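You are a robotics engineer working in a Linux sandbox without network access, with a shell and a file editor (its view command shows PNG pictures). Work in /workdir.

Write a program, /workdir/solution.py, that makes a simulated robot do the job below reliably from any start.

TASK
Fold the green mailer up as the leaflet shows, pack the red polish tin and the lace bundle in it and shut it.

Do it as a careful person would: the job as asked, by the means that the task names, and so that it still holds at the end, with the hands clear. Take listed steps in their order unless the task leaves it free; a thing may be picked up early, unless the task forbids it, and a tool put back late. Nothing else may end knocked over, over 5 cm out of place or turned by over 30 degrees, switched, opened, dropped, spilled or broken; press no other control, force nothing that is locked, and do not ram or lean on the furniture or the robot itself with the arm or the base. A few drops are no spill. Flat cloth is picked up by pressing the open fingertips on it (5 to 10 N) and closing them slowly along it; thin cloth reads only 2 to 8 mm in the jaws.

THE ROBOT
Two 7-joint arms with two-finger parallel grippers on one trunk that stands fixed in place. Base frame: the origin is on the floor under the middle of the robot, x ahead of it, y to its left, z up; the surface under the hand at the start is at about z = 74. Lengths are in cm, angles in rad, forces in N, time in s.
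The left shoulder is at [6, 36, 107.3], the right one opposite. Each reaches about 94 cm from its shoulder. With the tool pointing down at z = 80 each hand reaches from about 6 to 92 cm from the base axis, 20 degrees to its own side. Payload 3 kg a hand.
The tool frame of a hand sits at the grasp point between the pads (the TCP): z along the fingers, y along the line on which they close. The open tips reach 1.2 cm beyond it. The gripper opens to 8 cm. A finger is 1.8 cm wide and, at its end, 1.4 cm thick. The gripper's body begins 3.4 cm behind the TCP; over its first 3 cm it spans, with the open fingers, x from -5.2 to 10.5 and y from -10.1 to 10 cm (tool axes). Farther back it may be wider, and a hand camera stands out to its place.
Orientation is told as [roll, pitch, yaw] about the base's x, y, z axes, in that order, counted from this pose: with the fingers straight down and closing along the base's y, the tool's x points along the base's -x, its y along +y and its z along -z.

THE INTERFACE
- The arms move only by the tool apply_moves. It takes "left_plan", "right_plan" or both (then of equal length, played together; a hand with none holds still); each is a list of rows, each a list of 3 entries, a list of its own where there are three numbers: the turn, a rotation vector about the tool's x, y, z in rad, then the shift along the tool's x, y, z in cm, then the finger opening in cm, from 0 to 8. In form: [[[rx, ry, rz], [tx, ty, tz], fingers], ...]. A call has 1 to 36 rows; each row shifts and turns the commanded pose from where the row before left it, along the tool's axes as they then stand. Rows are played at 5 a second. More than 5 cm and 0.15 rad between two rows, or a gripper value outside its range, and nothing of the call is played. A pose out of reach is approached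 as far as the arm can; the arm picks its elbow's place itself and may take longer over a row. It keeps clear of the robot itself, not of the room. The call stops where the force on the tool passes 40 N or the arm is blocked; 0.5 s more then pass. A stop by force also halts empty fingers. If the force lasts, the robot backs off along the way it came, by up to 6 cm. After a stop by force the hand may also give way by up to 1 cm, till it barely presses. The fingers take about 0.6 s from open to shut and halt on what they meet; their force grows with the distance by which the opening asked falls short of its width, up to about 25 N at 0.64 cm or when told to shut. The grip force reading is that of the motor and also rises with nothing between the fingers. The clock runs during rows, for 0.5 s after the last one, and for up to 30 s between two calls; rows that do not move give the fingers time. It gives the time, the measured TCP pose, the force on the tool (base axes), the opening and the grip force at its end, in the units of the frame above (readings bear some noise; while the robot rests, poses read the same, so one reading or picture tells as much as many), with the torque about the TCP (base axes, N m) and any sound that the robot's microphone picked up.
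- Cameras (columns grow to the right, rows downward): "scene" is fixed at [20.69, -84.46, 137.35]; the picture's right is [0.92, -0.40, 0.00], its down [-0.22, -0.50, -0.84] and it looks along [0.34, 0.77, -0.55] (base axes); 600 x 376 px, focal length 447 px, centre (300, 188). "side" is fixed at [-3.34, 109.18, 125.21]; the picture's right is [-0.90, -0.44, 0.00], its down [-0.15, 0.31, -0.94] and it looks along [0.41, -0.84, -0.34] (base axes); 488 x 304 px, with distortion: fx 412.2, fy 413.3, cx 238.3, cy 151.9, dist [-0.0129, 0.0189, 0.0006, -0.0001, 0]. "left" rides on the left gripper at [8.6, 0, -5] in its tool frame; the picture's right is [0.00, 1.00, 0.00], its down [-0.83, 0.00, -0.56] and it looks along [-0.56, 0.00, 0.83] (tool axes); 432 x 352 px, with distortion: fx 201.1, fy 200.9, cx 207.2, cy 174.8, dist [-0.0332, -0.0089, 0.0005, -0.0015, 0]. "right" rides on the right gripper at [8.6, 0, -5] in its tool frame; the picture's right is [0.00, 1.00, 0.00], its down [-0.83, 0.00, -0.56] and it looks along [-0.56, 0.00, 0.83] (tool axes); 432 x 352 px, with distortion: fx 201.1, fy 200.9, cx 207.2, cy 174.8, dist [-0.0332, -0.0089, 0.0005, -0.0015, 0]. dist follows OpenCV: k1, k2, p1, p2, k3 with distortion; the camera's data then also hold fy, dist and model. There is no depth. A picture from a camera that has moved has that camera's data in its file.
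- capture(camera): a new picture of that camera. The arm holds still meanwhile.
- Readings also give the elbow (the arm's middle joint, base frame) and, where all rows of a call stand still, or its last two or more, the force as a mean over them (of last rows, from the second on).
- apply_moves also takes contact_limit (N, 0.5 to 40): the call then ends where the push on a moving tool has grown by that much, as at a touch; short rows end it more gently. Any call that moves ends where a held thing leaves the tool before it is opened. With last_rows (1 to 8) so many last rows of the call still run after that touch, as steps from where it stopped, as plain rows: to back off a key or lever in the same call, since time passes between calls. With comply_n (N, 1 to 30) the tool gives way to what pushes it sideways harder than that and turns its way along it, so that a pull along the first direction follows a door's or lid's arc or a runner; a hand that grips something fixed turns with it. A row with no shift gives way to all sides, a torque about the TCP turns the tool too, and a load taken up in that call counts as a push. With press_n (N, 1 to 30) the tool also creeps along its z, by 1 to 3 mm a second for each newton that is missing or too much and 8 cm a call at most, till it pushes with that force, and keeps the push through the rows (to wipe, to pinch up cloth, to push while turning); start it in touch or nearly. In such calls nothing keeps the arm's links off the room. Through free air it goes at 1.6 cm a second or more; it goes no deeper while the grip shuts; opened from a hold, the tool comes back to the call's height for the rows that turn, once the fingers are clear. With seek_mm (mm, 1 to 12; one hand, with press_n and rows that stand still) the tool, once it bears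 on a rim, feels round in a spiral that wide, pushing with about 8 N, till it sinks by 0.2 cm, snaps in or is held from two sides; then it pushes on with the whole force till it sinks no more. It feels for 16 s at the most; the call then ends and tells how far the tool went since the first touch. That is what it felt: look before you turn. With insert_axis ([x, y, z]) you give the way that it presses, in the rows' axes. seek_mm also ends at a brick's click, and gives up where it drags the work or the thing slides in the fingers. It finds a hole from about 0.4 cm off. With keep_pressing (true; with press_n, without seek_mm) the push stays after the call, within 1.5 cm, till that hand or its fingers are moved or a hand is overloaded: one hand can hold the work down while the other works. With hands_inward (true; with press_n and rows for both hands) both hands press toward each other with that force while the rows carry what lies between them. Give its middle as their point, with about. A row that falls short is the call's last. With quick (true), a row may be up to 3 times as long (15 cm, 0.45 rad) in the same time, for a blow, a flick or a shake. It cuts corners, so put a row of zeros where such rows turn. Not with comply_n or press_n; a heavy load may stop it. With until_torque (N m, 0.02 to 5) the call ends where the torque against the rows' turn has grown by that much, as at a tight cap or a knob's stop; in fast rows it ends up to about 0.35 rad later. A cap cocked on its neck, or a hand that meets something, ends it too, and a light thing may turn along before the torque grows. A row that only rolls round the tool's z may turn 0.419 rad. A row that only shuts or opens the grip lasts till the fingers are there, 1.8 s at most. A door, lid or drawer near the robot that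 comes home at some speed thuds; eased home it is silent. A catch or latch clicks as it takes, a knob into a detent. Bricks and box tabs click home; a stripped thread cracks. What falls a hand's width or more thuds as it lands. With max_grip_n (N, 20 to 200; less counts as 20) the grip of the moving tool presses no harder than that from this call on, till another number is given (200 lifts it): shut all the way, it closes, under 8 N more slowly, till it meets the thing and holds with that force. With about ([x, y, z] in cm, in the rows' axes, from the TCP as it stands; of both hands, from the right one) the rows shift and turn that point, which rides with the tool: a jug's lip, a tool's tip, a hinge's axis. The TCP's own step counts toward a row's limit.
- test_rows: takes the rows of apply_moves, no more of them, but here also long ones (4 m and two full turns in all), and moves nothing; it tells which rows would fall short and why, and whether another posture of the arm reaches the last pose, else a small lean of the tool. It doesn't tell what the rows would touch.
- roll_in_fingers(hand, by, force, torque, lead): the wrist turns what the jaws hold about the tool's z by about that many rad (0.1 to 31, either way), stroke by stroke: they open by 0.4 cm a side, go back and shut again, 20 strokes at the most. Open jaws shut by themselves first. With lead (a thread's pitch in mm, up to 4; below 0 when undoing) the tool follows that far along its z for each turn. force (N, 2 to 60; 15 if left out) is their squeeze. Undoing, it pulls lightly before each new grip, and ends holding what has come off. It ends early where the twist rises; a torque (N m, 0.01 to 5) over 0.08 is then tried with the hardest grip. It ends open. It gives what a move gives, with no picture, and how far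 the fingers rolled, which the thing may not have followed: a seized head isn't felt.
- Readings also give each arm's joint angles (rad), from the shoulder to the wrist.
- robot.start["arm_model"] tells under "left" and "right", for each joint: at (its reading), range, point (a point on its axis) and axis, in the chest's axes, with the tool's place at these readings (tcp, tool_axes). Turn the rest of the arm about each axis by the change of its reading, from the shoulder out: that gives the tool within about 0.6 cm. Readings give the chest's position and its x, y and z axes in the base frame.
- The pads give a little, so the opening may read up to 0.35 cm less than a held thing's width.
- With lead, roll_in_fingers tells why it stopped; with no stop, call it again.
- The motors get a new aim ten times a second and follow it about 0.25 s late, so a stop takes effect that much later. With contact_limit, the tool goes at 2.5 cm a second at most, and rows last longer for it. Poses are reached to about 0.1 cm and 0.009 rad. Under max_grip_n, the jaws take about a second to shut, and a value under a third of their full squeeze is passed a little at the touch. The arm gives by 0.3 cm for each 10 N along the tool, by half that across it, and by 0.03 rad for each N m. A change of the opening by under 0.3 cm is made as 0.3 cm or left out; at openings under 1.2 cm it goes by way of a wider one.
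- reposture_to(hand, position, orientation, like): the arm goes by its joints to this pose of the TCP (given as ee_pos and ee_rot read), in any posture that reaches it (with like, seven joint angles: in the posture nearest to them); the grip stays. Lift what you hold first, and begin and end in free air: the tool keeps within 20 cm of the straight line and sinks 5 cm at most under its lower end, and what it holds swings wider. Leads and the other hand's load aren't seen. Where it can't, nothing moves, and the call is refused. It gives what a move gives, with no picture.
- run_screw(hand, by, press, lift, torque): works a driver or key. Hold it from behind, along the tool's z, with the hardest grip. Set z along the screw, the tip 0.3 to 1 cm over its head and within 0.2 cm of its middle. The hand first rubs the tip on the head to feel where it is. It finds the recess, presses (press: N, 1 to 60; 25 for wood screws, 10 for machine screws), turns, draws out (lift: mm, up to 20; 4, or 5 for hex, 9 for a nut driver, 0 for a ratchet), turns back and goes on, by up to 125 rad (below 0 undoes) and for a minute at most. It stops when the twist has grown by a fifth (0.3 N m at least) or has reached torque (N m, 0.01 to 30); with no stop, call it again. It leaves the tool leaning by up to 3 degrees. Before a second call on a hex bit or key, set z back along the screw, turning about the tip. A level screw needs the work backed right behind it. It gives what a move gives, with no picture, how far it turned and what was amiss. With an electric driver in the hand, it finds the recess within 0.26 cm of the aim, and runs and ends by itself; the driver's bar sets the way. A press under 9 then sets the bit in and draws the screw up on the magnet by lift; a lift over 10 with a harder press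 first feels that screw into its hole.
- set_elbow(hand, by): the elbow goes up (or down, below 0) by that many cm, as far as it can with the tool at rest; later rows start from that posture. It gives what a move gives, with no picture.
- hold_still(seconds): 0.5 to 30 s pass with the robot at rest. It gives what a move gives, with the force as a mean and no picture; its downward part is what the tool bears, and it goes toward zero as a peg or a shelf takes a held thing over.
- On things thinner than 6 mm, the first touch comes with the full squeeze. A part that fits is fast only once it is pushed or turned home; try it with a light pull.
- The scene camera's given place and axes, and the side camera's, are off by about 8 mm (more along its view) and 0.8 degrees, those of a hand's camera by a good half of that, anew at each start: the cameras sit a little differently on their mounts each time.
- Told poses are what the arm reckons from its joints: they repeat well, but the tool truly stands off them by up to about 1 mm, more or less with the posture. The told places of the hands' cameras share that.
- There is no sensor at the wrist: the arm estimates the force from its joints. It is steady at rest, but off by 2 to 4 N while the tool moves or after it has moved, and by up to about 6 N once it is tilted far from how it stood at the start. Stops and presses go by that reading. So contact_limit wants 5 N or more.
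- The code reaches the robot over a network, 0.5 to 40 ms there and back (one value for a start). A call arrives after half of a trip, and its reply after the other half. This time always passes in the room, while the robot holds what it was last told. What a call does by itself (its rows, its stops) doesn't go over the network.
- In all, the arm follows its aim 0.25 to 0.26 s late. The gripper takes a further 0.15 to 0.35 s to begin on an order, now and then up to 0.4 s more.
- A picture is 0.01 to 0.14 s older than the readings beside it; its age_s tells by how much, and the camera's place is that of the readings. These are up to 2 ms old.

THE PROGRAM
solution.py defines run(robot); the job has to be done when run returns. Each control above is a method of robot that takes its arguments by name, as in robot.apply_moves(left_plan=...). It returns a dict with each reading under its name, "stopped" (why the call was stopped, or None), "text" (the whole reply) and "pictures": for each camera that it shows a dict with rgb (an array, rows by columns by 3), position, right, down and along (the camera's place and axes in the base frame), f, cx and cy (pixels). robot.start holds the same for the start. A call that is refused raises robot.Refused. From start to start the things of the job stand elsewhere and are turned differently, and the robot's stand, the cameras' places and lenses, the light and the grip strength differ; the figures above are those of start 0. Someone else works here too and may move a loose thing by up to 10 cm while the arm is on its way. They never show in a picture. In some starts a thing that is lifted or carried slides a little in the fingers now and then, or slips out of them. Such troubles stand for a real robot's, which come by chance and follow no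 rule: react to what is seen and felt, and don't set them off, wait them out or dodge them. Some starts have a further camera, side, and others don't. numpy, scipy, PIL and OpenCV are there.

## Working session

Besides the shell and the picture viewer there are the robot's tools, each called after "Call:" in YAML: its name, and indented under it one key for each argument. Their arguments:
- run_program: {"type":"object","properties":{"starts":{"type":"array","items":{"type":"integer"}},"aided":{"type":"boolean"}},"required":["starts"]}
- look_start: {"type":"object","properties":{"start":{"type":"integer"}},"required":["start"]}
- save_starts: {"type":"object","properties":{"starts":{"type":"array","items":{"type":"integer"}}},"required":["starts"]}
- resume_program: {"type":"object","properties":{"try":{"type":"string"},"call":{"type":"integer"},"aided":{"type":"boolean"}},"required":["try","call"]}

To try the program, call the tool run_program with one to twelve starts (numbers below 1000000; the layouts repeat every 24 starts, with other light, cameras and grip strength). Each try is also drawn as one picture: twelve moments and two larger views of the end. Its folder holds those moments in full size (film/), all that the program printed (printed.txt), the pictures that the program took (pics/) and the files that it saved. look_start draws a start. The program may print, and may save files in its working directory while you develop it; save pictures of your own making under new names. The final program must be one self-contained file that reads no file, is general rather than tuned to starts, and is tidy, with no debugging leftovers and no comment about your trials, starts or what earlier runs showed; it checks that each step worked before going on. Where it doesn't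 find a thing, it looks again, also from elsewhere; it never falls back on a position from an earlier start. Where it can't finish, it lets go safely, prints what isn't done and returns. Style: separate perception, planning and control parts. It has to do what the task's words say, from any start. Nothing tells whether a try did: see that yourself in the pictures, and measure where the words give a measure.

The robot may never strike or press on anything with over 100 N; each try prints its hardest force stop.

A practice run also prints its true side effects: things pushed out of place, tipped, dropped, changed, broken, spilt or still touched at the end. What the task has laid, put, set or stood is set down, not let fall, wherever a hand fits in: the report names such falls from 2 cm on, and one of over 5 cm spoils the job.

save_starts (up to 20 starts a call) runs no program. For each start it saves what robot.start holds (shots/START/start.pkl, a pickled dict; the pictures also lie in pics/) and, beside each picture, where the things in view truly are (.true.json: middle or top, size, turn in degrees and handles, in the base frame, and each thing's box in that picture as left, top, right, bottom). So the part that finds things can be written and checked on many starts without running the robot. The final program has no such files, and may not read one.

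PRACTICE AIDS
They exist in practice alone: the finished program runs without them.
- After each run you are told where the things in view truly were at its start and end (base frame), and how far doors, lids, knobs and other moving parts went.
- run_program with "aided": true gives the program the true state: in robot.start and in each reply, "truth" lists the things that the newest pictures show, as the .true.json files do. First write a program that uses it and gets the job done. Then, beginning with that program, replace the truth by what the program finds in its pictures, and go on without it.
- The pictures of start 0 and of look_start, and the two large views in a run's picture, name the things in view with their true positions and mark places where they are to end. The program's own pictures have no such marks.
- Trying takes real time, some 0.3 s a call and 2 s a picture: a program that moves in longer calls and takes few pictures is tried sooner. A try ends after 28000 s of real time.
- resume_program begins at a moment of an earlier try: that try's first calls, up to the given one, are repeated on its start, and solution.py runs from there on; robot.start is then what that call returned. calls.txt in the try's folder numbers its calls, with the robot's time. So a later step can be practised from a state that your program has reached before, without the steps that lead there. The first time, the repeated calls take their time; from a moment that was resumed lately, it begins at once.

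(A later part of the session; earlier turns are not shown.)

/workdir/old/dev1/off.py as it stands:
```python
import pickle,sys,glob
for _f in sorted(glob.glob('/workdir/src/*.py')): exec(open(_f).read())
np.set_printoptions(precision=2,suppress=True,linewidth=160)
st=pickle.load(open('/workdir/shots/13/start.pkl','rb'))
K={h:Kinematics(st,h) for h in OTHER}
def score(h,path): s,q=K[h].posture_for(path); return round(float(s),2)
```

```bash
cd /workdir && cat src/f_place.py src/g_hands.py
```

```text
# =========================================================================== planning: places

def aimed(target, camera, tilt, distance):
    """A hand pose whose camera sees a point over the fingers; tilt makes it look more steeply down."""
    rot = lean(camera, -tilt) @ down(camera)
    return Pose(target - rot @ (CAMERA + distance * np.array([-sin(24), 0.0, cos(24)])), rot, 8.0)


def viewing(box, hand, ahead=0.0):
    """The pose from which a hand's camera usually overlooks the mailer."""
    camera = 180.0 - 65.0 * SIDE_OF[hand]
    return Pose(box.world((ahead, 0.0, 0.0)) + 12.0 * toward(camera), down(camera), 8.0).over(OVERHEAD)


def overviews(hand):
    """Views over the table: first those that between the two hands show most of it."""
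    return [aimed(np.array([x, y * SIDE_OF[hand], TABLE]), 180.0, 28.0, distance)
            for x, y, distance in ((48, 22, 50), (63, 20, 50), (45, 44, 42), (50, 0, 42), (62, 40, 42))]


def calibration_views(box, hand):
    """Views of the flat blank from several sides and distances."""
    return [aimed(box.world((5.0, 0.0, 0.0)), 180.0 - turn * SIDE_OF[hand], tilt, distance) for turn, tilt, distance in (
        (-10, 22, 42), (25, 15, 23), (55, 0, 34), (80, 10, 23), (115, 15, 38), (150, 25, 25), (-20, 10, 24))]


def stroke_work(box):
    """The paths (hand, poses) of a stage of the job, for a mailer at this place."""
    back, handle = BackFold(box), HandleFold(box, -1)
    return [(LEFT, [back.start] + back.stroke), (RIGHT, [handle.start, handle.grip]), (LEFT, [handle.holder])]


def front_work(box):
    front, grip = FrontFold(box), HandleFold(box, -1).grip
    return [(RIGHT, [grip, front.tilt(grip, front.TILT)]), (LEFT, [front.catch] + front.lower + front.fold)]


def back_work(box):
    back = BackFold(box)
    return [(LEFT, back.path(18)), (RIGHT, [back.holder]),
            (RIGHT, [front_grip(box, RIGHT, deg) for deg in (55, 90)]), (LEFT, [FrontFold(box).at(90)])]


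def side_work(box, side):
    hand, holder = HAND_ON[side], HAND_ON[-side]
    return [(hand, ear_sweep(box, side, True)[0]), (hand, SideFold(box, side).path()),
            (hand, back_ear_hook(box, side)[0]), (hand, ear_sweep(box, side, False)[0]),
            (holder, [front_grip(box, holder)])]


def closing_work(box):
    return [(LEFT, sum(lid_tuck(box), [])),
            (LEFT, [flap_grip(box, 0, 0).backed(6.0)] + [flap_grip(box, 0, deg) for deg in (0, 55, 110)])
            ] + [(hand, path) for hand, side in SIDE_OF.items()
                 for path in ([side_grip(box, hand)], sum(wing_fold(box, side), []))]


# stage: its work, the place that suits the arms best, and the angles that the mailer has by then
STANDING = {FRONT: 90, BACK: 90}
HALF_DONE = {**STANDING, OUTER[1]: 90, RIDGE[1]: 90, INNER[1]: 90, FRONT_EAR[1]: 90, BACK_EAR[1]: 90}
STAGES = {
    "stroke": (stroke_work, Frame(46, 10, 32), {}),
    "front": (front_work, Frame(46, 10, 32), {}),
    "back": (back_work, Frame(46, 10, 32), {}),
    1: (lambda box: side_work(box, 1), Frame(53, 8, 2), STANDING),
    -1: (lambda box: side_work(box, -1), Frame(53, 8, 2), HALF_DONE),
    "closing": (closing_work, Frame(53, 8, 2), {**HALF_DONE, OUTER[-1]: 90, RIDGE[-1]: 90, INNER[-1]: 90})}


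def footprint(box, angles):
    """Points along the edges of the mailer's panels."""
    corners = [faces[1] for faces in panel_faces(angles).values()]
    return box.world(np.vstack([c + share * (np.roll(c, 1, 0) - c) for c in corners for share in (0, 0.33, 0.67)]))


def grasp(name, place, turn, offset):
    """The open fingers astride the tin or the lace bundle, offset along it toward the camera."""
    heading = place.heading + turn
    return Pose(place.origin + offset * toward(heading) + (0.0, 0.0, 0.55 + TIP), down(heading),
                8.0 if name == TIN else 6.0)


def parking_way(spot, grip):
    goal = grip.shifted((spot - grip.p) * (1, 1, 0))
    return [grip.raised(CARRIED), goal.raised(CARRIED), goal]


def packing_way(box, name, side, grip, offset):
    """Low round the lid's wing, over the rim from the front, and down into one half of the box.

    The hand's body has to stay over the rim and off the lid; so the lace bundle goes in aslant, held near its end.
    """
    slot = box.shifted(-1.2, 3.4 * side, 180) if name == TIN else box.shifted(0.25, 3.2 * side, 180 - 29 * side)
    put = grasp(name, slot, 0.0, offset).raised(1.65)
    x, y, z = box.local(grip.raised(CARRIED).p)
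    if abs(y) > 14.0:
        low = [Pose(box.world((x, np.sign(y) * max(abs(y), 26.0), z)), grip.rot, 0.0)] * int(x > -9.0) + [
            Pose(box.world((-9.0, np.sign(y) * 26.0, z)), put.rot, 0.0)]
    else:
        low = [Pose(box.world((min(x, -19.0), y, z)), put.rot, 0.0)]
    return [grip.raised(CARRIED)] + low + [
        low[-1].raised(8.0 - CARRIED), put.raised(6.4).shifted(box.rot @ (-4.0, 0.0, 0.0)), put.raised(5.6), put]


class Planner:
    """Chooses where on the table the work is done, so that the arms reach it and keep off the leaflet."""

    GOOD = 0.25     # ease of the arms at which the search ends

    def __init__(self, arms, site):
        self.arms, self.site = arms, site

    def clear(self, path):
        poses = dense(path[0], path, 5.0, 20.0)
        return self.site.leaflet_gap(np.vstack([pose.hull() for pose in poses])) > 3.0

    def ease(self, work, needed=0.0):
        """The worst ease of the arms over some work; below 0 where it cannot be done."""
        if not all(self.clear(self.arms[hand].way_up(path[0])[::-1] + path) for hand, path in work):
            return -1.0
        worst = 9.0
        for hand, path in work:
            worst = min(worst, self.arms[hand].posture_for(path)[0])
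            if worst < needed:
                break
        return worst

    def place(self, stage, here):
        """Where to do a stage: here if that will do, or else near the place that suits the arms."""
        work, best_place, angles = STAGES[stage]
        grid = itertools.product(range(-6, 13, 3), range(-12, 19, 3), range(-20, 21, 5))
        places = [Frame(*best_place.origin[:2] + (x, y), best_place.heading + turn) for x, y, turn in grid]
        places.sort(key=lambda p: p.distance(best_place, 25.0) + 1.5 * max(0.0, 12.0 - self.site.inset(p.origin)))
        best = (0.0, None)
        for place in [here] * (here.distance(best_place, 25.0) < 12.0) + places:
            if self.site.inset(place.origin) > 7.0 and self.site.leaflet_gap(footprint(place, angles)) > 3.0:
                ease = self.ease(work(place), best[0])
                if ease > best[0]:
                    best = (ease, place)
                if ease > self.GOOD:
                    break
        require(best[1], "there is no room on the table for the work")
        return best[1]

    def route(self, box, goal, angles):
        """The frames by which the mailer gets to a goal without brushing the leaflet."""
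        needed = min(2.5, self.site.leaflet_gap(footprint(box, angles)) - 0.3)
        aside = [Frame(goal.origin[0], goal.origin[1] + y, heading)
                 for y in (0.0, 8.0, 16.0) for heading in (box.heading, box.blend(goal, 0.5).heading)]
        for stops in [[goal]] + [[stop, goal] for stop in aside] + [[a, b, goal] for a, b in zip(aside[::2], aside[1::2])]:
            frames = [a.blend(b, share) for a, b in zip([box] + stops, stops) for share in np.linspace(0.1, 1.0, 10)]
            if all(self.site.leaflet_gap(footprint(frame, angles)) > needed for frame in frames):
                return frames
        raise Failure("the mailer cannot be brought past the leaflet")

    def handle(self, box, route, shunned):
        """The hand and the way (side and camera headings) to take the flat blank, and how far along a route it gets."""
        options = []
        for way in itertools.product((RIGHT, LEFT), (-1, 1), (180, 0), (-90, 90)):
            hand, fold = way[0], HandleFold(box, *way[1:])
            if SIDE_OF[hand] * (fold.grip.p[1] - fold.holder.p[1]) < -4.0 or self.site.inset(fold.start.p) < -3.0:
                continue
            path = [fold.start, fold.grip]
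            ease = self.ease([(OTHER[hand], [fold.holder]), (hand, path)])
            for count in range(len(route), 0, -3) if ease > 0.0 else ():
                drag = path + [box.carried(fold.grip, frame) for frame in route[:count]]
                drag_ease = min(ease, self.ease([(hand, drag)]))
                if drag_ease > 0.05:
                    usual = way[:3] == (RIGHT, -1, 180)
                    merit = count / len(route) + min(drag_ease, 0.25) + 0.3 * usual + 0.1 * (way[3] < 0)
                    options.append((merit - 0.25 * shunned.count(way), way, count))
                    break
            if options and options[-1][0] > 1.55:
                break
        require(options, "neither hand can take the blank")
        return max(options)[1:]

    def busy_points(self, box, places, angles):
        """Points low over the table that the mailer and the hands pass from now until the box is packed."""
        points = [footprint(box, angles)]
        if angles[BACK] < 60:
            points += [HandleFold(box, side, camera).grip.hull() for side in (1, -1) for camera in (0, 180)]
        for stage, place in places.items():
            angles = {**angles, **STAGES[stage][2]}
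            points += [footprint(frame, angles) for frame in self.route(box, place, angles)]
            points += [pose.hull() for _, path in STAGES[stage][0](place) for pose in path]
            box = place
        points.append(box.world([(x, y, 0.0) for x in range(-12, 21, 4) for y in range(-20, 21, 4)]))
        points = np.vstack(points)
        return points[points[:, 2] < TABLE + 4.5, :2]

    def transfer(self, name, place, offset, way):
        """How easily a loose thing can be taken along a way: by which hand, turned how far against it."""
        options = []
        hands = sorted(OTHER, key=lambda hand: -SIDE_OF[hand] * place.origin[1])
        for hand, turn in itertools.product(hands, (0, 180) if name == LACE else (0, 45, -45, 90, -90, 180)):
            grip = grasp(name, place, turn, offset)
            ease = self.ease([(hand, [grip.raised(9.0), grip] + way(hand, grip))])
            options.append((ease * (1.0 if hand == hands[0] else 0.3), hand, turn))
            if options[-1][0] > 0.35:
                break
        return max(options)

    def parking(self, name, place, busy, box):
        """The nearest place for a loose thing that is clear of some points, and from which it can be packed."""
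        spots = np.array(list(itertools.product(range(28, 75, 3), range(-57, 61, 3), (TABLE,))))
        spots = [spot for spot in spots[np.argsort(np.linalg.norm(spots - place.origin, axis=1))]
                 if self.site.inset(spot) > 8.0 and self.site.leaflet_gap(spot[None]) > 13.0
                 and np.linalg.norm(busy - spot[:2], axis=1).min() > RADIUS[name] + 5.0
                 and all(np.linalg.norm((spot - arm.shoulder)[:2]) > 30.0 for arm in self.arms.values())]
        best = (0.0, None)
        for spot in spots[:12] + spots[12:60:4]:
            ease = self.transfer(name, Frame(*spot[:2], place.heading), OFFSET[name], lambda hand, grip: packing_way(
                box, name, SIDE_OF[hand], grip, OFFSET[name]))[0]
            if ease > best[0]:
                ease = min(ease, self.transfer(name, place, 0.0, lambda hand, grip: parking_way(spot, grip))[0])
                best = max(best, (ease, spot), key=lambda option: option[0])
            if best[0] > self.GOOD:
                break
        require(best[0] > 0.0, f"there is no free place for the {name}")
        return best[1]

# ============================================================================= control: hands

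class Hands:
    """Moves the two hands through poses in the base frame."""

    STIFFNESS = 28.0    # N for each cm that a hand is sent into what it touches

    def __init__(self, robot):
        self.robot, self.state = robot, robot.start
        self.arm = {hand: Kinematics(robot.start, hand) for hand in OTHER}
        self.aim = {hand: self.measured(hand) for hand in OTHER}
        self.rest_force = {hand: np.zeros(3) for hand in OTHER}
        self.clicked = False

    def measured(self, hand):
        rot = Rotation.from_euler("xyz", self.state[hand + "_ee_rot"]).as_matrix() @ TOOL_DOWN
        return Pose(self.state[hand + "_ee_pos"], rot, np.clip(self.opening(hand), 0.0, 8.0))

    def opening(self, hand):
        return self.state[hand + "_opening"]

    def joints(self, hand):
        return np.array(self.state[hand + "_joint angles"])

    def force(self, hand):
        return np.array(self.state[hand + "_ft_force"]) - self.rest_force[hand]

    def tare(self, hand):
        self.rest_force[hand] = np.array(self.state[hand + "_ft_force"])

    def row(self, hand, pose):
        here, self.aim[hand] = self.aim[hand], pose
        return [rotvec(here.rot.T @ pose.rot).tolist(), (here.rot.T @ (pose.p - here.p)).tolist(), pose.opening]

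    def play(self, hand, path, step=3.0, turn=7.0, despite_loss=True, **options):
        """Plays a pose or a list of poses. Tells why it stopped early, if it did."""
        poses = dense(self.aim[hand], path if isinstance(path, list) else [path], step, turn)
        while poses:
            size = int(np.ceil(len(poses) / np.ceil(len(poses) / 36)))
            rows = [self.row(hand, pose) for pose in poses[:size]]
            self.state = self.robot.apply_moves(**{hand + "_plan": rows}, **options)
            self.clicked |= "click" in self.state["text"]
            why = self.state["stopped"] or next((key for key in self.state if "out of reach" in key), None)
            if why:
                size = min(size, int(re.search(r"row (\d+)|$", why).group(1) or size))
                self.aim[hand] = self.measured(hand).opened(poses[size - 1].opening)
                if not (despite_loss and "held thing left" in why):    # a panel may well spring off the pads
                    return why
                poses = poses[:size] + dense(self.aim[hand], poses[size - 1:], step, turn)
            poses = poses[size:]
        return None

    def move(self, hand, path, step=3.0, turn=7.0, **options):
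        """Like play, but a stop is a failure."""
        why = self.play(hand, path, step, turn, **options)
        require(not why, f"the {hand} hand was stopped: {why}")

    def set_fingers(self, hand, opening, **options):
        self.move(hand, [self.aim[hand].opened(opening)] * 4, **options)

    def pinch(self, hand, pose, what):
        """Shuts the fingers at this pose and checks that they hold card."""
        self.move(hand, [pose.opened(1.5)] * 3 + [pose] * 4, 1.0)
        self.check_hold(hand, what)

    def check_hold(self, hand, what):
        require(0.15 < self.opening(hand) < 1.25, f"the {hand} hand does not hold the {what}")

    def press(self, hand, newtons, travel=1.2):
        """Sends the hand down (or up) until it bears on the work with this force."""
        floor = self.aim[hand].p[2] - travel
        for _ in range(8):
            missing, room = newtons - self.force(hand)[2], self.aim[hand].p[2] - floor
            if abs(missing) < 2.5 or room < 0.05:
                break
            self.move(hand, self.aim[hand].raised(-min(room, np.clip(missing / self.STIFFNESS, -0.6, 0.6))), 0.15)

    def bear_down(self, hand, pose, newtons, until_click=False):
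        """Presses straight down from a pose, steering against the arm's sideways give."""
        outward = toward(bearing(pose.p - self.arm[hand].shoulder))
        for _ in range(14):
            force, here, aim = self.force(hand)[2], self.measured(hand), self.aim[hand]
            if force > newtons - 2.0 or (until_click and self.clicked):
                break
            sink = min(0.18, (newtons - force) / self.STIFFNESS + 0.03)
            shift = (pose.p - here.p) * (1, 1, 0) - (0, 0, sink) - 0.35 * sink * (force > 3.0) * outward
            if self.play(hand, Pose(aim.p + shift, pose.rot @ here.rot.T @ aim.rot, aim.opening), 0.15):
                break

    def rise(self, hand):
        """Up until the whole hand is overhead, as far as the arm reaches."""
        if self.aim[hand].hull()[:, 2].min() < OVERHEAD - 0.3:
            self.play(hand, self.arm[hand].way_up(self.aim[hand]), 4.5)

    def park(self, hand):
        """Takes a hand up and out to its own side."""
        self.rise(hand)
        self.play(hand, self.arm[hand].parked(self.aim[hand]), 4.5)

    def fly(self, hand, path):
        """Goes overhead to over the first pose of a path, in a posture that suits the whole path."""
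        arm = self.arm[hand]
        descent = arm.way_up(path[0])[::-1]
        self.rise(hand)
        way = [pose.over(OVERHEAD) for pose in dense(self.aim[hand], descent[:1], 8.0, 20.0)]
        direct, _ = arm.follow(self.joints(hand), way + dense(descent[0], descent + path, 8.0, 20.0))
        if direct < 0.45:
            score, posture = arm.posture_for(path)
            require(max(score, direct) >= 0.0, f"the {hand} hand cannot reach its work")
            if score > direct + 0.1 or direct < 0.0:
                self.park(hand)
                self.reposture(hand, arm.parked(path[0]), posture)
                way = []
        self.move(hand, way + descent, 4.5, 8.0)

    def reposture(self, hand, pose, posture):
        angles = Rotation.from_matrix(pose.rot @ TOOL_DOWN.T).as_euler("xyz")
        try:
            self.state = self.robot.reposture_to(hand=hand, position=pose.p.tolist(),
                                                 orientation=angles.tolist(), like=posture.tolist())
        except self.robot.Refused as refusal:
            raise Failure(f"the {hand} arm cannot change its posture: {refusal}") from None
        self.aim[hand] = self.measured(hand).opened(self.aim[hand].opening)
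```

```bash
cd /workdir && sed -n 1,290p src/h_job.py
```

```text
# =============================================================================== control: the job

class Job:
    """The steps of the job. Each takes hold as it needs to, so that it can be tried again."""

    TRIES = 4

    def __init__(self, robot):
        self.hands = Hands(robot)
        self.eyes = Eyes(robot)
        self.planner, self.places = None, {}
        self.holding = {LEFT: None, RIGHT: None}
        self.handle_ways = []
        self.packed, self.trail = [], []

    @property
    def box(self):
        return self.eyes.box

    def angle(self, name):
        return self.eyes.angles[name]

    def steps(self):
        """(what it achieves, how to do it, whether it is done)"""
        steps = [
            ("find the things", self.survey, lambda: self.planner),
            ("break the back crease", self.stroke_back_wall, lambda: self.angle(BACK) > 15),
            ("raise the front wall", self.raise_front_wall, lambda: self.angle(FRONT) > 35),
            ("raise the back wall", self.raise_back_wall, lambda: self.angle(BACK) > 78)]
        for side in (1, -1):
            steps += [(f"fold the {HAND_ON[side]} ears in", lambda s=side: self.fold_ears(s),
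                       lambda s=side: min(self.angle(FRONT_EAR[s]), self.angle(BACK_EAR[s])) > 60),
                      (f"lock the {HAND_ON[side]} wall", lambda s=side: self.fold_side(s),
                       lambda s=side: self.angle(OUTER[s]) > 83 and self.angle(RIDGE[s]) + self.angle(INNER[s]) > 165)]
        steps += [(f"pack the {name}", lambda n=name: self.pack(n), lambda n=name: n in self.packed)
                  for name in (LACE, TIN)]
        steps += [("fold the tuck flap", self.fold_flap, lambda: self.angle(FLAP) > 35)]
        steps += [(f"fold the {HAND_ON[side]} wing", lambda s=side: self.fold_wing(s),
                   lambda s=side: self.angle(WING[s]) > 86) for side in (1, -1)]
        return steps + [("shut the lid", self.shut_lid, lambda: self.angle(TOP) > 85)]

    def run(self):
        steps = self.steps()
        for i, (goal, action, done) in enumerate(steps):
            if not self.achieve(goal, action, done):
                print("Not done:", ", ".join(step[0] for step in steps[i:]))
                break
        else:
            print("The mailer is folded, packed and shut.")
        self.let_go()

    def achieve(self, goal, action, done):
        for _ in range(self.TRIES):
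            try:
                action()
                if done():
                    return True
                print(f"Trying to {goal}: it did not hold.")
            except Failure as failure:
                print(f"Trying to {goal}: {failure}.")
                self.let_go()
        return False

    # ------------------------------------------------------------------------- looking and holding

    def shoot(self, hand):
        return self.eyes.shoot(hand, self.hands.opening(hand))

    def view(self, hand, pose):
        self.hands.fly(hand, [pose])
        self.hands.move(hand, pose, 4.5)
        return self.shoot(hand)

    def views(self, hand, poses):
        """Pictures from those of some poses that the hand can get to."""
        for pose in poses:
            try:
                yield self.view(hand, pose)
            except Failure:
                self.hands.park(hand)

    def measure(self, *doubtful):
        self.eyes.track([self.shoot(hand) for hand in OTHER], doubtful)

    def look(self, hand, *doubtful):
        """Measures the mailer with a free hand at its usual place of view."""
        self.hands.fly(hand, [viewing(self.box, hand, 6.0 if self.angle(BACK) < 60 else 0.0)])
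        self.measure(*doubtful)

    def survey(self):
        eyes, close = self.eyes, []
        self.let_go()
        wide = [picture for hand in OTHER for picture in self.views(hand, overviews(hand)[1::-1])]
        eyes.find_site(wide)
        eyes.find_mailer(wide)
        planner = Planner(self.hands.arm, eyes.site)
        for hand in OTHER:
            self.hands.park(OTHER[hand])
            poses = [pose for pose in calibration_views(self.box, hand) if planner.ease([(hand, [pose])]) > 0.1]
            close += itertools.islice(self.views(hand, poses), 5)
        require(eyes.calibrate(close + wide), "the views of the blank do not agree")
        eyes.find_site(wide)
        for name in (TIN, LACE):
            if not eyes.find(name, wide + close):
                self.search(name)
        planner, place, self.places = Planner(self.hands.arm, eyes.site), self.box, {}
        for stage in STAGES:
            place = self.places[stage] = planner.place(stage, place)
        self.planner = planner

    def release(self, hand):
        """Opens a hand a little, draws it back and parks it."""
        if self.holding[hand] in WIDTH:
            self.put_back(hand)
        hands, self.holding[hand] = self.hands, None
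        if hands.aim[hand].hull()[:, 2].min() < OVERHEAD - 3.0:
            pose = hands.aim[hand].opened(max(3.0, min(8.0, hands.opening(hand) + 0.7)))
            hands.play(hand, [pose] * 3 + [pose.backed(4.5)], 1.0)
        hands.park(hand)

    def let_go(self):
        for hand in sorted(OTHER, key=lambda hand: self.holding[hand] is not None):
            self.release(hand)

    def bear_on(self, hand, pose, newtons):
        """Holds the flat blank down with the finger tips."""
        self.hands.move(hand, pose.raised(0.8), 1.0)
        self.hands.tare(hand)
        self.hands.move(hand, pose, 0.2)
        self.hands.press(hand, newtons)
        self.holding[hand] = "base"

    def drag(self, hand, frames):
        """Slides the mailer through some frames by what the hand holds of it."""
        box, grip = self.box, self.hands.aim[hand]
        if frames and box.distance(frames[-1]) > 2.0:
            path = [box.carried(grip.raised(0.4), frame) for frame in [box] + frames]
            self.hands.move(hand, path + [box.carried(grip, frames[-1])], 1.5, 4.0)
            self.eyes.box = frames[-1]
            self.hands.check_hold(hand, "mailer")

    def drag_to(self, hand, stage):
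        self.drag(hand, self.planner.route(self.box, self.places[stage], self.eyes.angles))

    # --------------------------------------------------------------------------- front and back walls

    def hold_handle(self, stage):
        """Has the right hand hold the blank by its right inner wall, at the place for a stage."""
        for _ in range(7):
            if self.holding[RIGHT] == "handle":
                return self.drag_to(RIGHT, stage)
            self.let_go()
            self.look(LEFT if self.box.origin[1] > 0 else RIGHT, INNER[1], INNER[-1])
            self.make_room(stage)
            route = self.planner.route(self.box, self.places[stage], self.eyes.angles)
            way, count = self.planner.handle(self.box, route, self.handle_ways)
            self.handle_ways.append(way)
            self.take_handle(*way)
            self.handle_ways.remove(way)
            self.drag(way[0], route[:count])
            self.holding[way[0]] = "handle" if way[:3] == (RIGHT, -1, 180) and count == len(route) else "blank"
        raise Failure("the blank did not get to its place")

    def take_handle(self, hand, side, *cameras):
        hands, holder = self.hands, OTHER[hand]
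        fold = HandleFold(self.box, side, *cameras)
        hands.park(hand)
        hands.fly(holder, [fold.holder])
        hands.fly(hand, [fold.start, fold.grip])
        hands.move(hand, fold.start.raised(12.0))
        for _ in range(3):
            hands.move(holder, fold.holder.raised(2.5))
            seen = self.box
            self.measure()
            require(self.box.distance(seen) < 3.0, "the blank has been moved")
            fold = HandleFold(self.box, side, *cameras)
            if self.box.distance(seen) < 0.5:
                break
        self.bear_on(holder, fold.holder, 14.0)
        self.measure()
        fold = HandleFold(self.box, side, *cameras)
        if panel_faces(self.eyes.angles)[INNER[side]][1, :, 2].max() < 1.8:
            self.lift_edge(hand, fold)
        else:
            hands.move(hand, [fold.at(1.5, 4.0, 5.0), fold.at(1.5, 0.8, 8.0), fold.rise[1], fold.rise[-1]], 0.7)
        hands.move(hand, fold.close, 0.7)
        hands.pinch(hand, fold.grip, INNER[side])
        self.holding[hand] = "blank"
        self.eyes.expect({OUTER[side]: 5, RIDGE[side]: 18, INNER[side]: 30})
        hands.move(holder, hands.aim[holder].backed(5.0))
        self.release(holder)

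    def lift_edge(self, hand, fold):
        """The first stroke finds the edge and leaves it ajar; the second gets the pad under it."""
        hands = self.hands
        hands.move(hand, fold.start, 1.5)
        hands.tare(hand)
        hands.move(hand, [fold.at(0.9, 0.3), fold.at(0.9, -0.2), fold.at(0.9, -0.2)], 0.15)
        floor = fold.cut.felt(hands.measured(hand), 8.0)[1] - 0.08
        hands.move(hand, [fold.at(0.9, floor), fold.at(-0.4, floor)], 0.2)
        hands.move(hand, [fold.at(-0.45, 0.6), fold.at(-0.6, 1.5)], 0.4)
        edge = fold.cut.felt(hands.measured(hand), 8.0)[0] - fold.EDGE
        hands.move(hand, [fold.at(edge + 0.8, 1.5), fold.at(edge + 0.8, floor)], 0.5)
        hands.press(OTHER[hand], 20.0)
        hands.move(hand, fold.at(edge - 0.18, floor), 0.2)
        hands.move(hand, [pose.shifted(edge * fold.cut.box.rot @ fold.cut.out) for pose in fold.rise], 0.5)

    def stroke_back_wall(self):
        """Tilts the blank so that a pad gets under the tuck flap, and swings lid and back wall up once."""
        hands = self.hands
        self.hold_handle("stroke")
        self.look(LEFT)
        fold, grip = BackFold(self.box), hands.aim[RIGHT]
        hands.fly(LEFT, [fold.start] + fold.stroke)
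        hands.move(LEFT, [fold.start.raised(3.0), fold.start], 2.5)
        hands.tare(RIGHT)
        hands.move(RIGHT, fold.tilt(grip), 0.7, 2.0)
        hands.move(LEFT, fold.stroke[0], 0.7)
        hands.move(RIGHT, grip, 0.4, 1.5)
        hands.press(RIGHT, 15.0, 2.0)
        hands.move(LEFT, fold.stroke[1:], 1.5)
        hands.move(LEFT, fold.unhook, 2.0)
        hands.move(RIGHT, grip)
        self.eyes.expect({BACK: 33})
        self.look(LEFT, BACK)

    def raise_front_wall(self):
        hands = self.hands
        self.hold_handle("front")
        self.look(LEFT)
        fold, grip = FrontFold(self.box), hands.aim[RIGHT]
        ready = fold.catch.opened(5.0)
        hands.fly(LEFT, [ready.backed(6.0), fold.catch] + fold.lower + fold.fold)
        hands.move(RIGHT, [fold.tilt(grip, deg) for deg in range(6, fold.TILT + 1, 6)], 1.0, 3.0)
        hands.move(LEFT, ready.backed(6.0))
        hands.move(LEFT, ready, 1.0)
        try:
            hands.pinch(LEFT, fold.catch, FRONT)
        except Failure:
            self.release(LEFT)
            hands.move(RIGHT, [fold.tilt(grip, deg) for deg in range(fold.TILT, -1, -6)], 1.0, 3.0)
            raise
        free = hands.aim[RIGHT].opened(5.0)
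        hands.move(RIGHT, [free] * 3 + [free.backed(5.0), free.backed(5.0).shifted(self.box.rot @ (0, -8, 6))], 2.0)
        self.holding = {LEFT: FRONT, RIGHT: None}
        hands.move(LEFT, fold.lower, 1.0)
        hands.move(LEFT, fold.fold + fold.fold[-2::-1] + [fold.at(60)])
        self.eyes.expect({FRONT: 57, OUTER[-1]: 2, RIDGE[-1]: 11, INNER[-1]: 23})
        self.drag_to(LEFT, "back")
        free = hands.aim[LEFT].opened(4.0)
        hands.move(LEFT, [free] * 3 + [free.backed(5.0)])
        self.holding[LEFT] = None
        self.look(LEFT, FRONT)

    def raise_back_wall(self):
        """Presses the back wall far over, so that it springs back to upright."""
        hands = self.hands
        self.look(LEFT, BACK)
        holder = BackFold(self.box).holder
        hands.fly(RIGHT, [holder])
        hands.move(RIGHT, holder.raised(5.0))
        self.bear_on(RIGHT, holder, 16.0)
        self.eyes.expect({OUTER[-1]: 0, RIDGE[-1]: 0, INNER[-1]: 0})
        self.measure()
        fold = BackFold(self.box)
        begin = self.angle(BACK) + 0.7 * self.angle(TOP) - 13.0
        path, swing, slide = fold.path(begin), fold.swing(begin), fold.slide()
        hands.fly(LEFT, path)
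        hands.move(LEFT, path[0])
        hands.tare(LEFT)
        self.eyes.expect({BACK: 85})
        hands.move(LEFT, swing, 2.0)
        hands.move(LEFT, slide, 1.2)
        for deg in range(140, 181, 4):
            if hands.play(LEFT, fold.push(5.2, deg), 0.25) or np.linalg.norm(hands.force(LEFT)) > 33.0:
                break
            if fold.angle_felt(hands.measured(LEFT)) > 153.0:
                break
        hands.move(LEFT, [fold.push(5.2, back) for back in range(deg - 8, 132, -8)] + slide[-1:], 0.7)
        hands.move(LEFT, slide[::-1] + [fold.push(fold.LEVER - 1.8, deg) for deg in range(126, 66, -6)]
                   + [fold.push(fold.LEVER + 3.0, 70)])
        hands.move(RIGHT, hands.aim[RIGHT].backed(8.0), 2.0)
        self.release(RIGHT)
        self.eyes.expect({BACK_EAR[1]: -20, BACK_EAR[-1]: -20, RIDGE[-1]: 6, INNER[-1]: 8})
        self.look(LEFT, BACK)

    # ------------------------------------------------------------------------------------ side walls

    def hold_front(self, hand, stage):
        """Has a hand hold the front wall upright, at the place for a stage."""
```

```bash
cd /workdir && sed -n 290,560p src/h_job.py; cat dev/tr.py; cat tmp/plan.py
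```

```text
        """Has a hand hold the front wall upright, at the place for a stage."""
        hands = self.hands
        if self.holding[hand] != FRONT:
            self.let_go()
            self.look(hand, FRONT)
            self.make_room(stage)
            deg = min(self.angle(FRONT), 90.0)
            grip = front_grip(self.box, hand, deg)
            upright = [front_grip(self.box, hand, at) for at in np.linspace(deg, 90.0, 5)]
            hands.fly(hand, [grip.opened(4.0).backed(5.0)] + upright
                      + [front_grip(self.places[stage], hand)])
            hands.move(hand, grip.opened(4.0).backed(5.0))
            hands.move(hand, grip.opened(4.0), 1.0)
            hands.pinch(hand, grip, FRONT)
            self.holding[hand] = FRONT
            hands.move(hand, upright)
            self.eyes.expect({FRONT: 90})
        self.drag_to(hand, stage)

    def fold_ears(self, side):
        hands, hand = self.hands, HAND_ON[side]
        self.hold_front(OTHER[hand], side)
        self.look(hand)
        if self.angle(BACK_EAR[side]) < 40:
            self.sweep(hand, *back_ear_hook(self.box, side))
            self.eyes.expect({BACK_EAR[side]: 55})
        self.sweep(hand, *ear_sweep(self.box, side, False))
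        self.sweep(hand, *ear_sweep(self.box, side, True))
        self.eyes.expect({FRONT_EAR[side]: 82, BACK_EAR[side]: 80})
        self.look(hand, BACK, FRONT_EAR[side], BACK_EAR[side])

    def sweep(self, hand, way_in, way_out):
        self.hands.fly(hand, way_in)
        self.hands.move(hand, way_in[0])
        self.hands.move(hand, way_in[1], 1.5)
        self.hands.move(hand, way_in[2:], 0.8)
        self.hands.move(hand, way_out, 1.2)

    def right_back_wall(self, hand):
        for reach, least in ((4.0, 85), (2.0, 82)):
            if self.angle(BACK) < least:
                nudge = lid_nudge(self.box, SIDE_OF[hand])
                behind = nudge(panel_faces(self.eyes.angles)[FLAP][..., 0].max() + 1.0)
                self.hands.fly(hand, [behind, nudge(reach)])
                self.hands.move(hand, [behind, nudge(reach), nudge(9.0)], 1.0)
                self.eyes.expect({BACK: 88})
                self.look(hand, BACK)

    def fold_side(self, side):
        hands, hand, holder = self.hands, HAND_ON[side], HAND_ON[-side]
        self.hold_front(holder, side)
        self.look(hand)
        self.right_back_wall(hand)
        fold, grip = SideFold(self.box, side), hands.aim[holder]
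        hands.fly(hand, fold.path())
        hands.move(hand, [fold.hook[0].raised(3.0), fold.hook[0]], 2.5)
        pivot, tilt = (SIDE_EDGE, 8.0) if side > 0 else (BASE_Y + AXIS, 11.0)
        hands.move(holder, self.box.tilted(grip, 90 * side, -pivot, tilt), 1.0, 3.0)
        hands.move(hand, fold.hook[1], 1.0)
        hands.move(holder, grip, 1.0, 3.0)
        hands.move(hand, fold.close, 1.0)
        hands.pinch(hand, fold.grip, INNER[side])
        hands.move(hand, fold.crease, 1.0)
        hands.move(hand, fold.lift, 1.5)
        hands.check_hold(hand, INNER[side])
        hands.move(hand, fold.bend + fold.swap, 0.7)
        hands.move(hand, fold.level, 0.5)
        hands.move(hand, fold.straddle, 0.7)
        hands.move(hand, [pose for pose in fold.roll for _ in range(3)], 0.4)
        self.eyes.expect({OUTER[side]: 90, RIDGE[side]: 89, INNER[side]: 91, FRONT_EAR[side]: 90, BACK_EAR[side]: 90})
        self.lock_side(hand, fold.clamp)
        self.look(hand, OUTER[side], RIDGE[side], INNER[side])

    def lock_side(self, hand, clamp):
        """Squeezes the rolled wall flat and presses it down with the palm until its tabs click."""
        hands = self.hands
        hands.clicked = False
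        for _ in range(4):
            hands.move(hand, [clamp.opened(1.5)] + [clamp.opened(0.0)] * 6, 0.3)
            hands.move(hand, [clamp] * 5)
            hands.tare(hand)
            hands.bear_down(hand, clamp, 30.0, until_click=True)
            if hands.clicked:
                break
            hands.play(hand, [hands.aim[hand].opened(2.0)] * 3)
            hands.move(hand, clamp.opened(2.0), 0.3)
        hands.play(hand, [hands.aim[hand].opened(3.0)] * 4)
        hands.bear_down(hand, clamp, 26.0)
        hands.move(hand, hands.aim[hand].raised(6.0), 1.0)

    # ------------------------------------------------------------------------------------ loose things

    def make_room(self, stage):
        """Sets the tin and the lace bundle aside if they lie in the way of this stage or a later one."""
        stages = list(self.places)
        ahead = {later: self.places[later] for later in stages[stages.index(stage):-1]}
        busy = self.planner.busy_points(self.box, ahead, self.eyes.angles)
        for name, other in ((LACE, TIN), (TIN, LACE)):
            place = self.eyes.things[name]
            if np.linalg.norm(busy - place.origin[:2], axis=1).min() < RADIUS[name] + 2.5:
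                taken = self.eyes.things[other].world([polar((0, 0), 6.0, deg) + (0.0,) for deg in range(0, 360, 45)])
                spot = self.planner.parking(name, place, np.vstack([busy, taken[:, :2]]), self.places[-1])
                hand = self.pick(name, 0.0, lambda hand, grip: parking_way(spot, grip))
                self.carry(hand, parking_way(spot, self.hands.aim[hand])[:-1])
                self.set_down(hand, self.hands.aim[hand].raised(0.1 - CARRIED), 1.5)
                self.eyes.things[name] = Frame(*spot[:2], place.heading)
                self.find(name, hand)
                self.hands.park(hand)

    def find(self, name, hand):
        """Measures a loose thing with a hand's camera; if it isn't there, looks for it from several places."""
        if self.eyes.find(name, [self.shoot(hand)]):
            return True
        self.search(name)
        return False

    def search(self, name):
        self.let_go()
        for hand in sorted(OTHER, key=lambda hand: (hand == LEFT) != (name == TIN)):
            self.hands.park(OTHER[hand])
            if any(self.eyes.find(name, [picture]) for picture in self.views(hand, overviews(hand))):
                return
        raise Failure(f"the {name} is nowhere to be seen")

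    def pick(self, name, offset, way):
        """Grips a loose thing where it is seen at the last moment, with a hand that can take it along a way."""
        hands, things = self.hands, self.eyes.things
        for _ in range(5):
            place = things[name]
            ease, hand, turn = self.planner.transfer(name, place, offset, way)
            require(ease > 0.0, f"neither hand can move the {name}")
            grip = grasp(name, place, turn, offset)
            hands.park(OTHER[hand])
            hands.fly(hand, [grip.raised(9.0), grip] + way(hand, grip))
            for height, step, leeway in ((9.0, 4.0, 2.5), (3.0, 2.0, 1.0), (3.0, 2.0, 0.5), (0.0, 0.5, 0.6)):
                stopped = hands.play(hand, grip.raised(height), step, **({} if height else {"contact_limit": 10.0}))
                if stopped or not self.find(name, hand) or things[name].distance(place, 3.0) > leeway:
                    break
                place, grip = things[name], grasp(name, things[name], turn, offset)
            else:
                hands.move(hand, [grip] + [grip.opened(0.0)] * 3, max_grip_n=20.0)
                self.holding[hand], self.trail = name, [hands.aim[hand]]
                if self.has_thing(hand):
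                    return hand
                self.holding[hand] = None
                hands.set_fingers(hand, grip.opening, max_grip_n=200.0)
            hands.rise(hand)
            self.find(name, hand)
        raise Failure(f"the {name} could not be gripped")

    def has_thing(self, hand):
        return abs(self.hands.opening(hand) - WIDTH[self.holding[hand]]) < 0.8

    def carry(self, hand, path):
        for pose in path:
            why = self.hands.play(hand, pose.opened(0.0), 2.0, 6.0, despite_loss=False)
            require(self.has_thing(hand), f"the {self.holding[hand]} slipped out of the fingers")
            require(not why, f"the {hand} hand was stopped: {why}")
            self.trail.append(self.hands.aim[hand])

    def set_down(self, hand, pose, leeway):
        """Lowers what the hand holds until it touches, and lets go if that is near enough to a pose."""
        hands, name = self.hands, self.holding[hand]
        hands.play(hand, pose.opened(0.0), 0.4, contact_limit=12.0)
        require(hands.aim[hand].p[2] - pose.p[2] < leeway, f"the {name} met something on its way down")
        free = hands.aim[hand].opened(WIDTH[name] + 0.7)
        hands.play(hand, [free] * 4 + [free.raised(8.0)], 1.0, max_grip_n=200.0)
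        self.holding[hand] = None

    def put_back(self, hand):
        """Returns a loose thing along the way that it came."""
        if self.has_thing(hand):
            self.hands.play(hand, self.trail[:0:-1], 2.0, 6.0)
            self.set_down(hand, self.trail[0].raised(0.1), np.inf)
        self.hands.play(hand, [self.hands.aim[hand]], max_grip_n=200.0)

    def look_inside(self):
        """How many things lie in the box, and on which side of it."""
        self.let_go()
        picture = self.view(LEFT, aimed(self.box.origin, self.box.heading + 180.0, 20.0, 38.0))
        self.eyes.track([picture, self.shoot(RIGHT)])
        return self.eyes.contents(picture)

    def pack(self, name):
        count, taken = self.look_inside()
        if count <= len(self.packed):
            offset = OFFSET[name]

            def way(hand, grip):
                return packing_way(self.box, name, -taken or SIDE_OF[hand], grip, offset)

            hand = self.pick(name, offset, way)
            grip = self.hands.aim[hand]
            self.carry(hand, way(hand, grip)[:-3])
            here = self.hands.aim[hand]
            held = self.eyes.find(name, [self.shoot(hand)], here.p[2] - grip.p[2], remember=False)
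            if held:
                offset = np.clip((here.p - held.origin) @ here.rot[:, 0], offset - 1.0, offset + 1.0)
            self.carry(hand, way(hand, grip)[-3:-2])
            self.measure()
            self.carry(hand, way(hand, grip)[-3:-1])
            self.set_down(hand, way(hand, grip)[-1], 0.7)
            count, _ = self.look_inside()
        if count > len(self.packed):
            self.packed.append(name)

    # --------------------------------------------------------------------------------------------- lid

    def hold_side(self, hand):
        hands = self.hands
        if self.holding[hand] != "side":
            self.let_go()
            self.look(hand)
            grip = side_grip(self.box, hand)
            hands.fly(hand, [grip.backed(4.0), grip])
            hands.move(hand, grip.opened(3.5).backed(4.0))
            hands.move(hand, grip.opened(3.5), 1.0)
            hands.pinch(hand, grip, "side wall")
            self.holding[hand] = "side"
        self.drag_to(hand, "closing")

    def fold_flap(self):
        hands = self.hands
        self.hold_side(RIGHT)
        self.look(LEFT, FLAP)
        begin = self.angle(FLAP)
        grip = flap_grip(self.box, self.angle(BACK) - 90.0 + self.angle(TOP), begin)
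        fold = [flap_grip(self.box, 0.0, deg) for deg in np.arange(108.0, begin, -8.0)[::-1]]
        hands.fly(LEFT, [grip.opened(4.0).backed(6.0)] + fold)
        hands.move(LEFT, grip.opened(4.0).backed(6.0))
        hands.move(LEFT, grip.opened(4.0), 1.5)
        hands.pinch(LEFT, grip, FLAP)
        self.eyes.expect({FLAP: 50})
        hands.move(LEFT, fold, 1.0, 8.0)
        hands.move(LEFT, fold[:-9:-1])
        free = hands.aim[LEFT].opened(4.0)
        hands.move(LEFT, [free] * 3 + [free.backed(9.0)])
        self.look(LEFT, FLAP)

    def fold_wing(self, side):
        hands, hand = self.hands, HAND_ON[side]
        self.hold_side(OTHER[hand])
        self.look(hand, WING[side])
        push, straddle, squeeze = wing_fold(self.box, side)
        hands.fly(hand, push + straddle + squeeze)
        hands.move(hand, push[0])
        self.eyes.expect({WING[side]: 95})
        hands.move(hand, push[1:] + straddle, 0.7)
        hands.move(hand, [pose for pose in squeeze for _ in range(3)], 0.5)
        hands.move(hand, squeeze[-2::-1] + straddle[-1:], 0.7)
        hands.move(hand, straddle[-1].backed(6.0))
        self.look(hand, WING[side])

    def shut_lid(self):
        hands = self.hands
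        self.let_go()
        self.look(LEFT, TOP)
        steer, lower = lid_tuck(self.box)
        hands.fly(LEFT, steer + lower)
        hands.move(LEFT, steer[0])
        hands.tare(LEFT)
        self.eyes.expect({TOP: 90, FLAP: 90, WING[1]: 90, WING[-1]: 90})
        hands.move(LEFT, [pose for pose in steer[1:] for _ in range(2)], 0.6)
        hands.move(LEFT, lower, 0.4)
        hands.bear_down(LEFT, lower[-1], 18.0)
        hands.move(LEFT, hands.aim[LEFT].raised(1.5), 0.3)
        self.look(LEFT, TOP)


def run(robot):
    Job(robot).run()


# ---- dev only
import builtins, traceback, pickle, base64, time
np.set_printoptions(precision=2, suppress=True, linewidth=170)
_log=open('log.txt','w')
def print(*a): builtins.print(*a,file=_log,flush=True)
def _ab(k): return ''.join(w[0] for w in k.split()) if ' ' in k else k
_PIV={'front wall':(-5.65,0),'back wall':(5.65,0),'left outer wall':(0,9.83),'right outer wall':(0,-9.83)}
USE_TRUTH=False; STATE=None; STOP=None; TRIES=None; QUIET=False
class Proxy:
    def __init__(s,robot,n=0): s.r=robot; s.n=n; s.start=robot.start; s.Refused=robot.Refused; s.T={}; s.fresh={}; s.rec=[]; s.take(robot.start); s.peak=0
    def take(s,rep):
        s.fresh={t['name'].replace('green mailer ',''):t for t in rep.get('truth') or []}; s.T.update(s.fresh); s.t=rep.get('time_s') or getattr(s,'__dict__').get('t',0)
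    def __getattr__(s,name):
        f=getattr(s.r,name)
        def g(**k):
            s.n+=1; rep=f(**k); s.take(rep)
            if name=='capture': return rep
            if rep.get('stopped'): print('   !',s.n,rep['stopped'][:110])
            for key in rep:
                if 'out of reach' in key: print('   !',s.n,key[:60])
            if 'heard' in rep['text']: print('   ~',s.n,re.search('heard[^\n]*',rep['text']).group(0)[:60])
            s.peak=max(s.peak,*[np.linalg.norm(rep[h+'_ft_force']) for h in OTHER])
            return rep
        return g
    def box(s,T):
        m=T.get('green mailer')
        if not m: return None
        M=Frame(*m['centre'][:2],wrap(m['yaw']+90)); A=[(0,0)]+[p for k,p in _PIV.items() if k in T]; B=[m['centre'][:2]]+[T[k]['pivot'][:2] for k in _PIV if k in T]
        if len(A)>2 and m['tilt']<2:
            A=np.array(A);B=np.array(B); x=A-A.mean(0); c=B-B.mean(0)
            th=np.degrees(np.arctan2((x[:,0]*c[:,1]-x[:,1]*c[:,0]).sum(),(x*c).sum())); th=M.heading+np.clip(wrap(th-M.heading),-.5,.5)
            M=Frame(*(B.mean(0)-yaw(th)[:2,:2]@A.mean(0)),th)
        return M
def _angles(T): return {k:t['now'] for k,t in T.items() if 'now' in t and k in PANELS}
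def _fs(f): return '(%.1f,%.1f,%.0f)'%(*f.origin[:2],f.heading) if f else '?'
P=None; JOB=None; _last={}
def note(tag='',all=False):
    """true angles that changed since the last note"""
    a=_angles(P.fresh); H=JOB.hands; m=P.fresh.get('green mailer')
    ch=' '.join('%s=%.0f'%(_ab(k),v) for k,v in a.items() if abs(v-(0 if all else _last.get(k,0)))>2.5); _last.update({k:v for k,v in a.items() if abs(v-_last.get(k,0))>2.5})
    print(' ',P.n,tag,'|',ch,'|',_fs(P.box(P.fresh)),('tilt%d'%m['tilt']) if m and m['tilt']>1 else '',*['%s%s/%.2f'%(h[0].upper(),(JOB.box.rot.T@H.force(h)).round().astype(int),H.opening(h)) for h in OTHER if H.aim[h].p[2]<100 and JOB.box])
_Eyes=Eyes
class Eyes(_Eyes):
    def shoot(s,hand,o):
        p=super().shoot(hand,o); p.tag=(P.n,hand,JOB.hands.opening(hand)); p.truth=P.fresh; return p
    def snap(s): return dict(box=s.box and (*s.box.origin[:2],s.box.heading),angles=dict(s.angles),moved=set(s.moved),cams={h:(c.mount,c.wood) for h,c in s.cameras.items()},site=s.site and (s.site.low,s.site.high,(*s.site.leaflet.origin[:2],s.site.leaflet.heading)))
    def record(s,kind,pictures,**k):
        T={}
        for p in pictures: T.update(p.truth)
        P.rec.append(dict(kind=kind,pics=[p.tag for p in pictures],T=T,**s.snap(),**k)); pickle.dump(P.rec,open('rec.pkl','wb')); return T
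    def calibrate(s,pictures):
        T=s.record('cal',pictures); ok=super().calibrate(pictures); M=P.box(T)
        if M: print('  cal',ok,len(pictures),M.local(s.box.origin)[:2],'%.1f'%wrap(s.box.heading-M.heading))
        return ok
    def track(s,pictures,doubtful=()):
        T=s.record('track',pictures,doubtful=doubtful); M=P.box(T); a=_angles(T); fail=None
        try: super().track(pictures,doubtful)
        except Failure as e: fail=e
        if M:
            P.fresh=T; e=M.local(s.box.origin)
            note('see %.2f,%.2f,%.1f w%.2f '%(e[0],e[1],wrap(s.box.heading-M.heading),s.wrong)+' '.join('%s%+.0f'%(_ab(k),s.angles[k]-v) for k,v in a.items() if abs(s.angles[k]-v)>(5 if 'top' not in k and 'inner' not in k else 14)))
        else: print(' ',P.n,'see w%.2f'%s.wrong,_fs(s.box),' '.join('%s=%.0f'%(_ab(k),v) for k,v in s.angles.items() if abs(v-_last.get(k,0))>4)); _last.update({k:v for k,v in s.angles.items() if abs(v-_last.get(k,0))>4})
        if USE_TRUTH and M: s.box=M; s.angles.update(a)
        elif fail: raise fail
    def contents(s,p):
        r=super().contents(p); print('  contents',r,'%.0f'%s.area); return r
    def find(s,name,pictures,floor=0.0,remember=True):
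        T=s.record('find',pictures,name=name,floor=floor); f=super().find(name,pictures,floor,remember); t=T.get('red polish tin' if name==TIN else name)
        if t:
            F=Frame(*t['centre'][:2],t['yaw'])
            if not f or not remember or f.distance(F,0)>.3: print(' ',P.n,name[:4],_fs(F),'z%.1f'%(t['centre'][2]-74),'err',f and '%s %.0f'%((f.origin-F.origin)[:2],wrap(2*(f.heading-F.heading))/2*(name==LACE)))
        else: print(' ',P.n,name[:4],f and _fs(f))
        return f
_Job=Job
class Halt(BaseException): pass
def _plain(j):
    H=j.hands
    return dict(n=P.n,eyes=j.eyes.snap(),things={k:(*f.origin[:2],f.heading) for k,f in j.eyes.things.items()},places={k:(*f.origin[:2],f.heading) for k,f in j.places.items()},
      attrs={k:v for k,v in vars(j).items() if k not in('hands','eyes','planner','places')},aim={h:(a.p,a.rot,a.opening) for h,a in H.aim.items()},rest=dict(H.rest_force),model=P.start['arm_model'])
class Job(_Job):
    def achieve(s,goal,action,done,*more):
        if STATE and not getattr(P,'going',0):
            if goal!=STATE['goal']: return True
            P.going=1
        if goal==STOP: raise Halt
        def act():
            pickle.dump(dict(_plain(s),goal=goal),open('state_%d.pkl'%P.n,'wb')); print('==',P.n,goal,'t%.0f'%P.t,'peak%.0f'%P.peak); P.peak=0; action()
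        ok=super().achieve(goal,act,done,*more)
        if goal=='find the things' and ok: print('  site',s.eyes.site.low,s.eyes.site.high,_fs(s.eyes.site.leaflet),*[_fs(p) for p in s.places.values()])
        return ok
def restore(j,S):
    E=j.eyes; e=S['eyes']; E.box=Frame(*e['box']); E.angles=e['angles']; E.moved=e['moved']; E.site=Site(*e['site'][:2],Frame(*e['site'][2]))
    for h,(m,w) in e['cams'].items(): E.cameras[h].mount,E.cameras[h].wood=m,w
    E.things={k:Frame(*v) for k,v in S['things'].items()}; j.places={k:Frame(*v) for k,v in S['places'].items()}; vars(j).update(S['attrs'])
    j.hands.aim={h:Pose(*v) for h,v in S['aim'].items()}; j.hands.rest_force=S['rest']; j.planner=Planner(j.hands.arm,E.site)
def run(robot):
    global P,JOB
    P=Proxy(robot,STATE['n'] if STATE else 0)
    if STATE: P.start=dict(P.start,arm_model=STATE['model'])
    JOB=Job(P)
    if TRIES: JOB.TRIES=TRIES
    if STATE: restore(JOB,STATE)
    try: (globals().get('experiment') or (lambda j: j.run()))(JOB)
    except Halt: print('halt',P.n)
    except Exception: print(traceback.format_exc()[-900:])
    print('end',P.n,'t%.0f'%P.t,'peak%.0f'%P.peak)
exec(open('/workdir/dev/off.py').read()); exec(open('/workdir/dev/layouts.py').read())
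from multiprocessing import Pool
fs=lambda f:'(%.0f,%.0f,%.0f)'%(*f.origin[:2],f.heading)
def f(s):
    t=time.time(); T=truth(s); m=T['green mailer']; box=Frame(*m['centre'][:2],wrap(m['yaw']+90)); P=Planner(K,true_site(s)); out='%d %s'%(s,fs(box)); places={}; p=box
    try:
        for stg in STAGES:
            q=p; p=places[stg]=P.place(stg,p); out+=''
        b=box
        for k in range(7):
            r=P.route(b,places['stroke'],{}); way,n=P.handle(b,r,[]); out+=' %s%d:%d/%d'%(way[0],way[1],n,len(r)); b=r[n-1]
            if n==len(r) and way[:3]==(RIGHT,-1,180): break
        del places['closing']; busy=P.busy_points(box,places,{BACK:0})
        for n in ('red polish tin','lace bundle'):
            c=np.array(T[n]['centre']); nm=TIN if 'tin' in n else LACE; pl=Frame(*c[:2],180 if nm==TIN else 180+wrap(2*(T[n]['yaw']-180))/2)
            if np.linalg.norm(busy-c[:2],axis=1).min()<RADIUS[nm]+2.5: spot=P.parking(nm,pl,busy,places[-1]); out+=' (%.0f,%.0f)->(%.0f,%.0f)%.2f%s%d'%(*c[:2],*spot[:2],*P.transfer(nm,pl,0,lambda h,g:parking_way(spot,g))); pl=Frame(*spot[:2],pl.heading)
            o=OFFSET[nm]; out+=' %.2f%s%d'%P.transfer(nm,pl,o,lambda h,g:packing_way(places[-1],nm,SIDE_OF[h],g,o))
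    except Failure as e: out+=' FAIL '+str(e)
    return out+' %.0fs'%(time.time()-t)
with Pool() as P:
    for r in P.imap(f,range(24)): print(r.replace("'",'').replace('right','R').replace('left','L').replace(', ',','))
```

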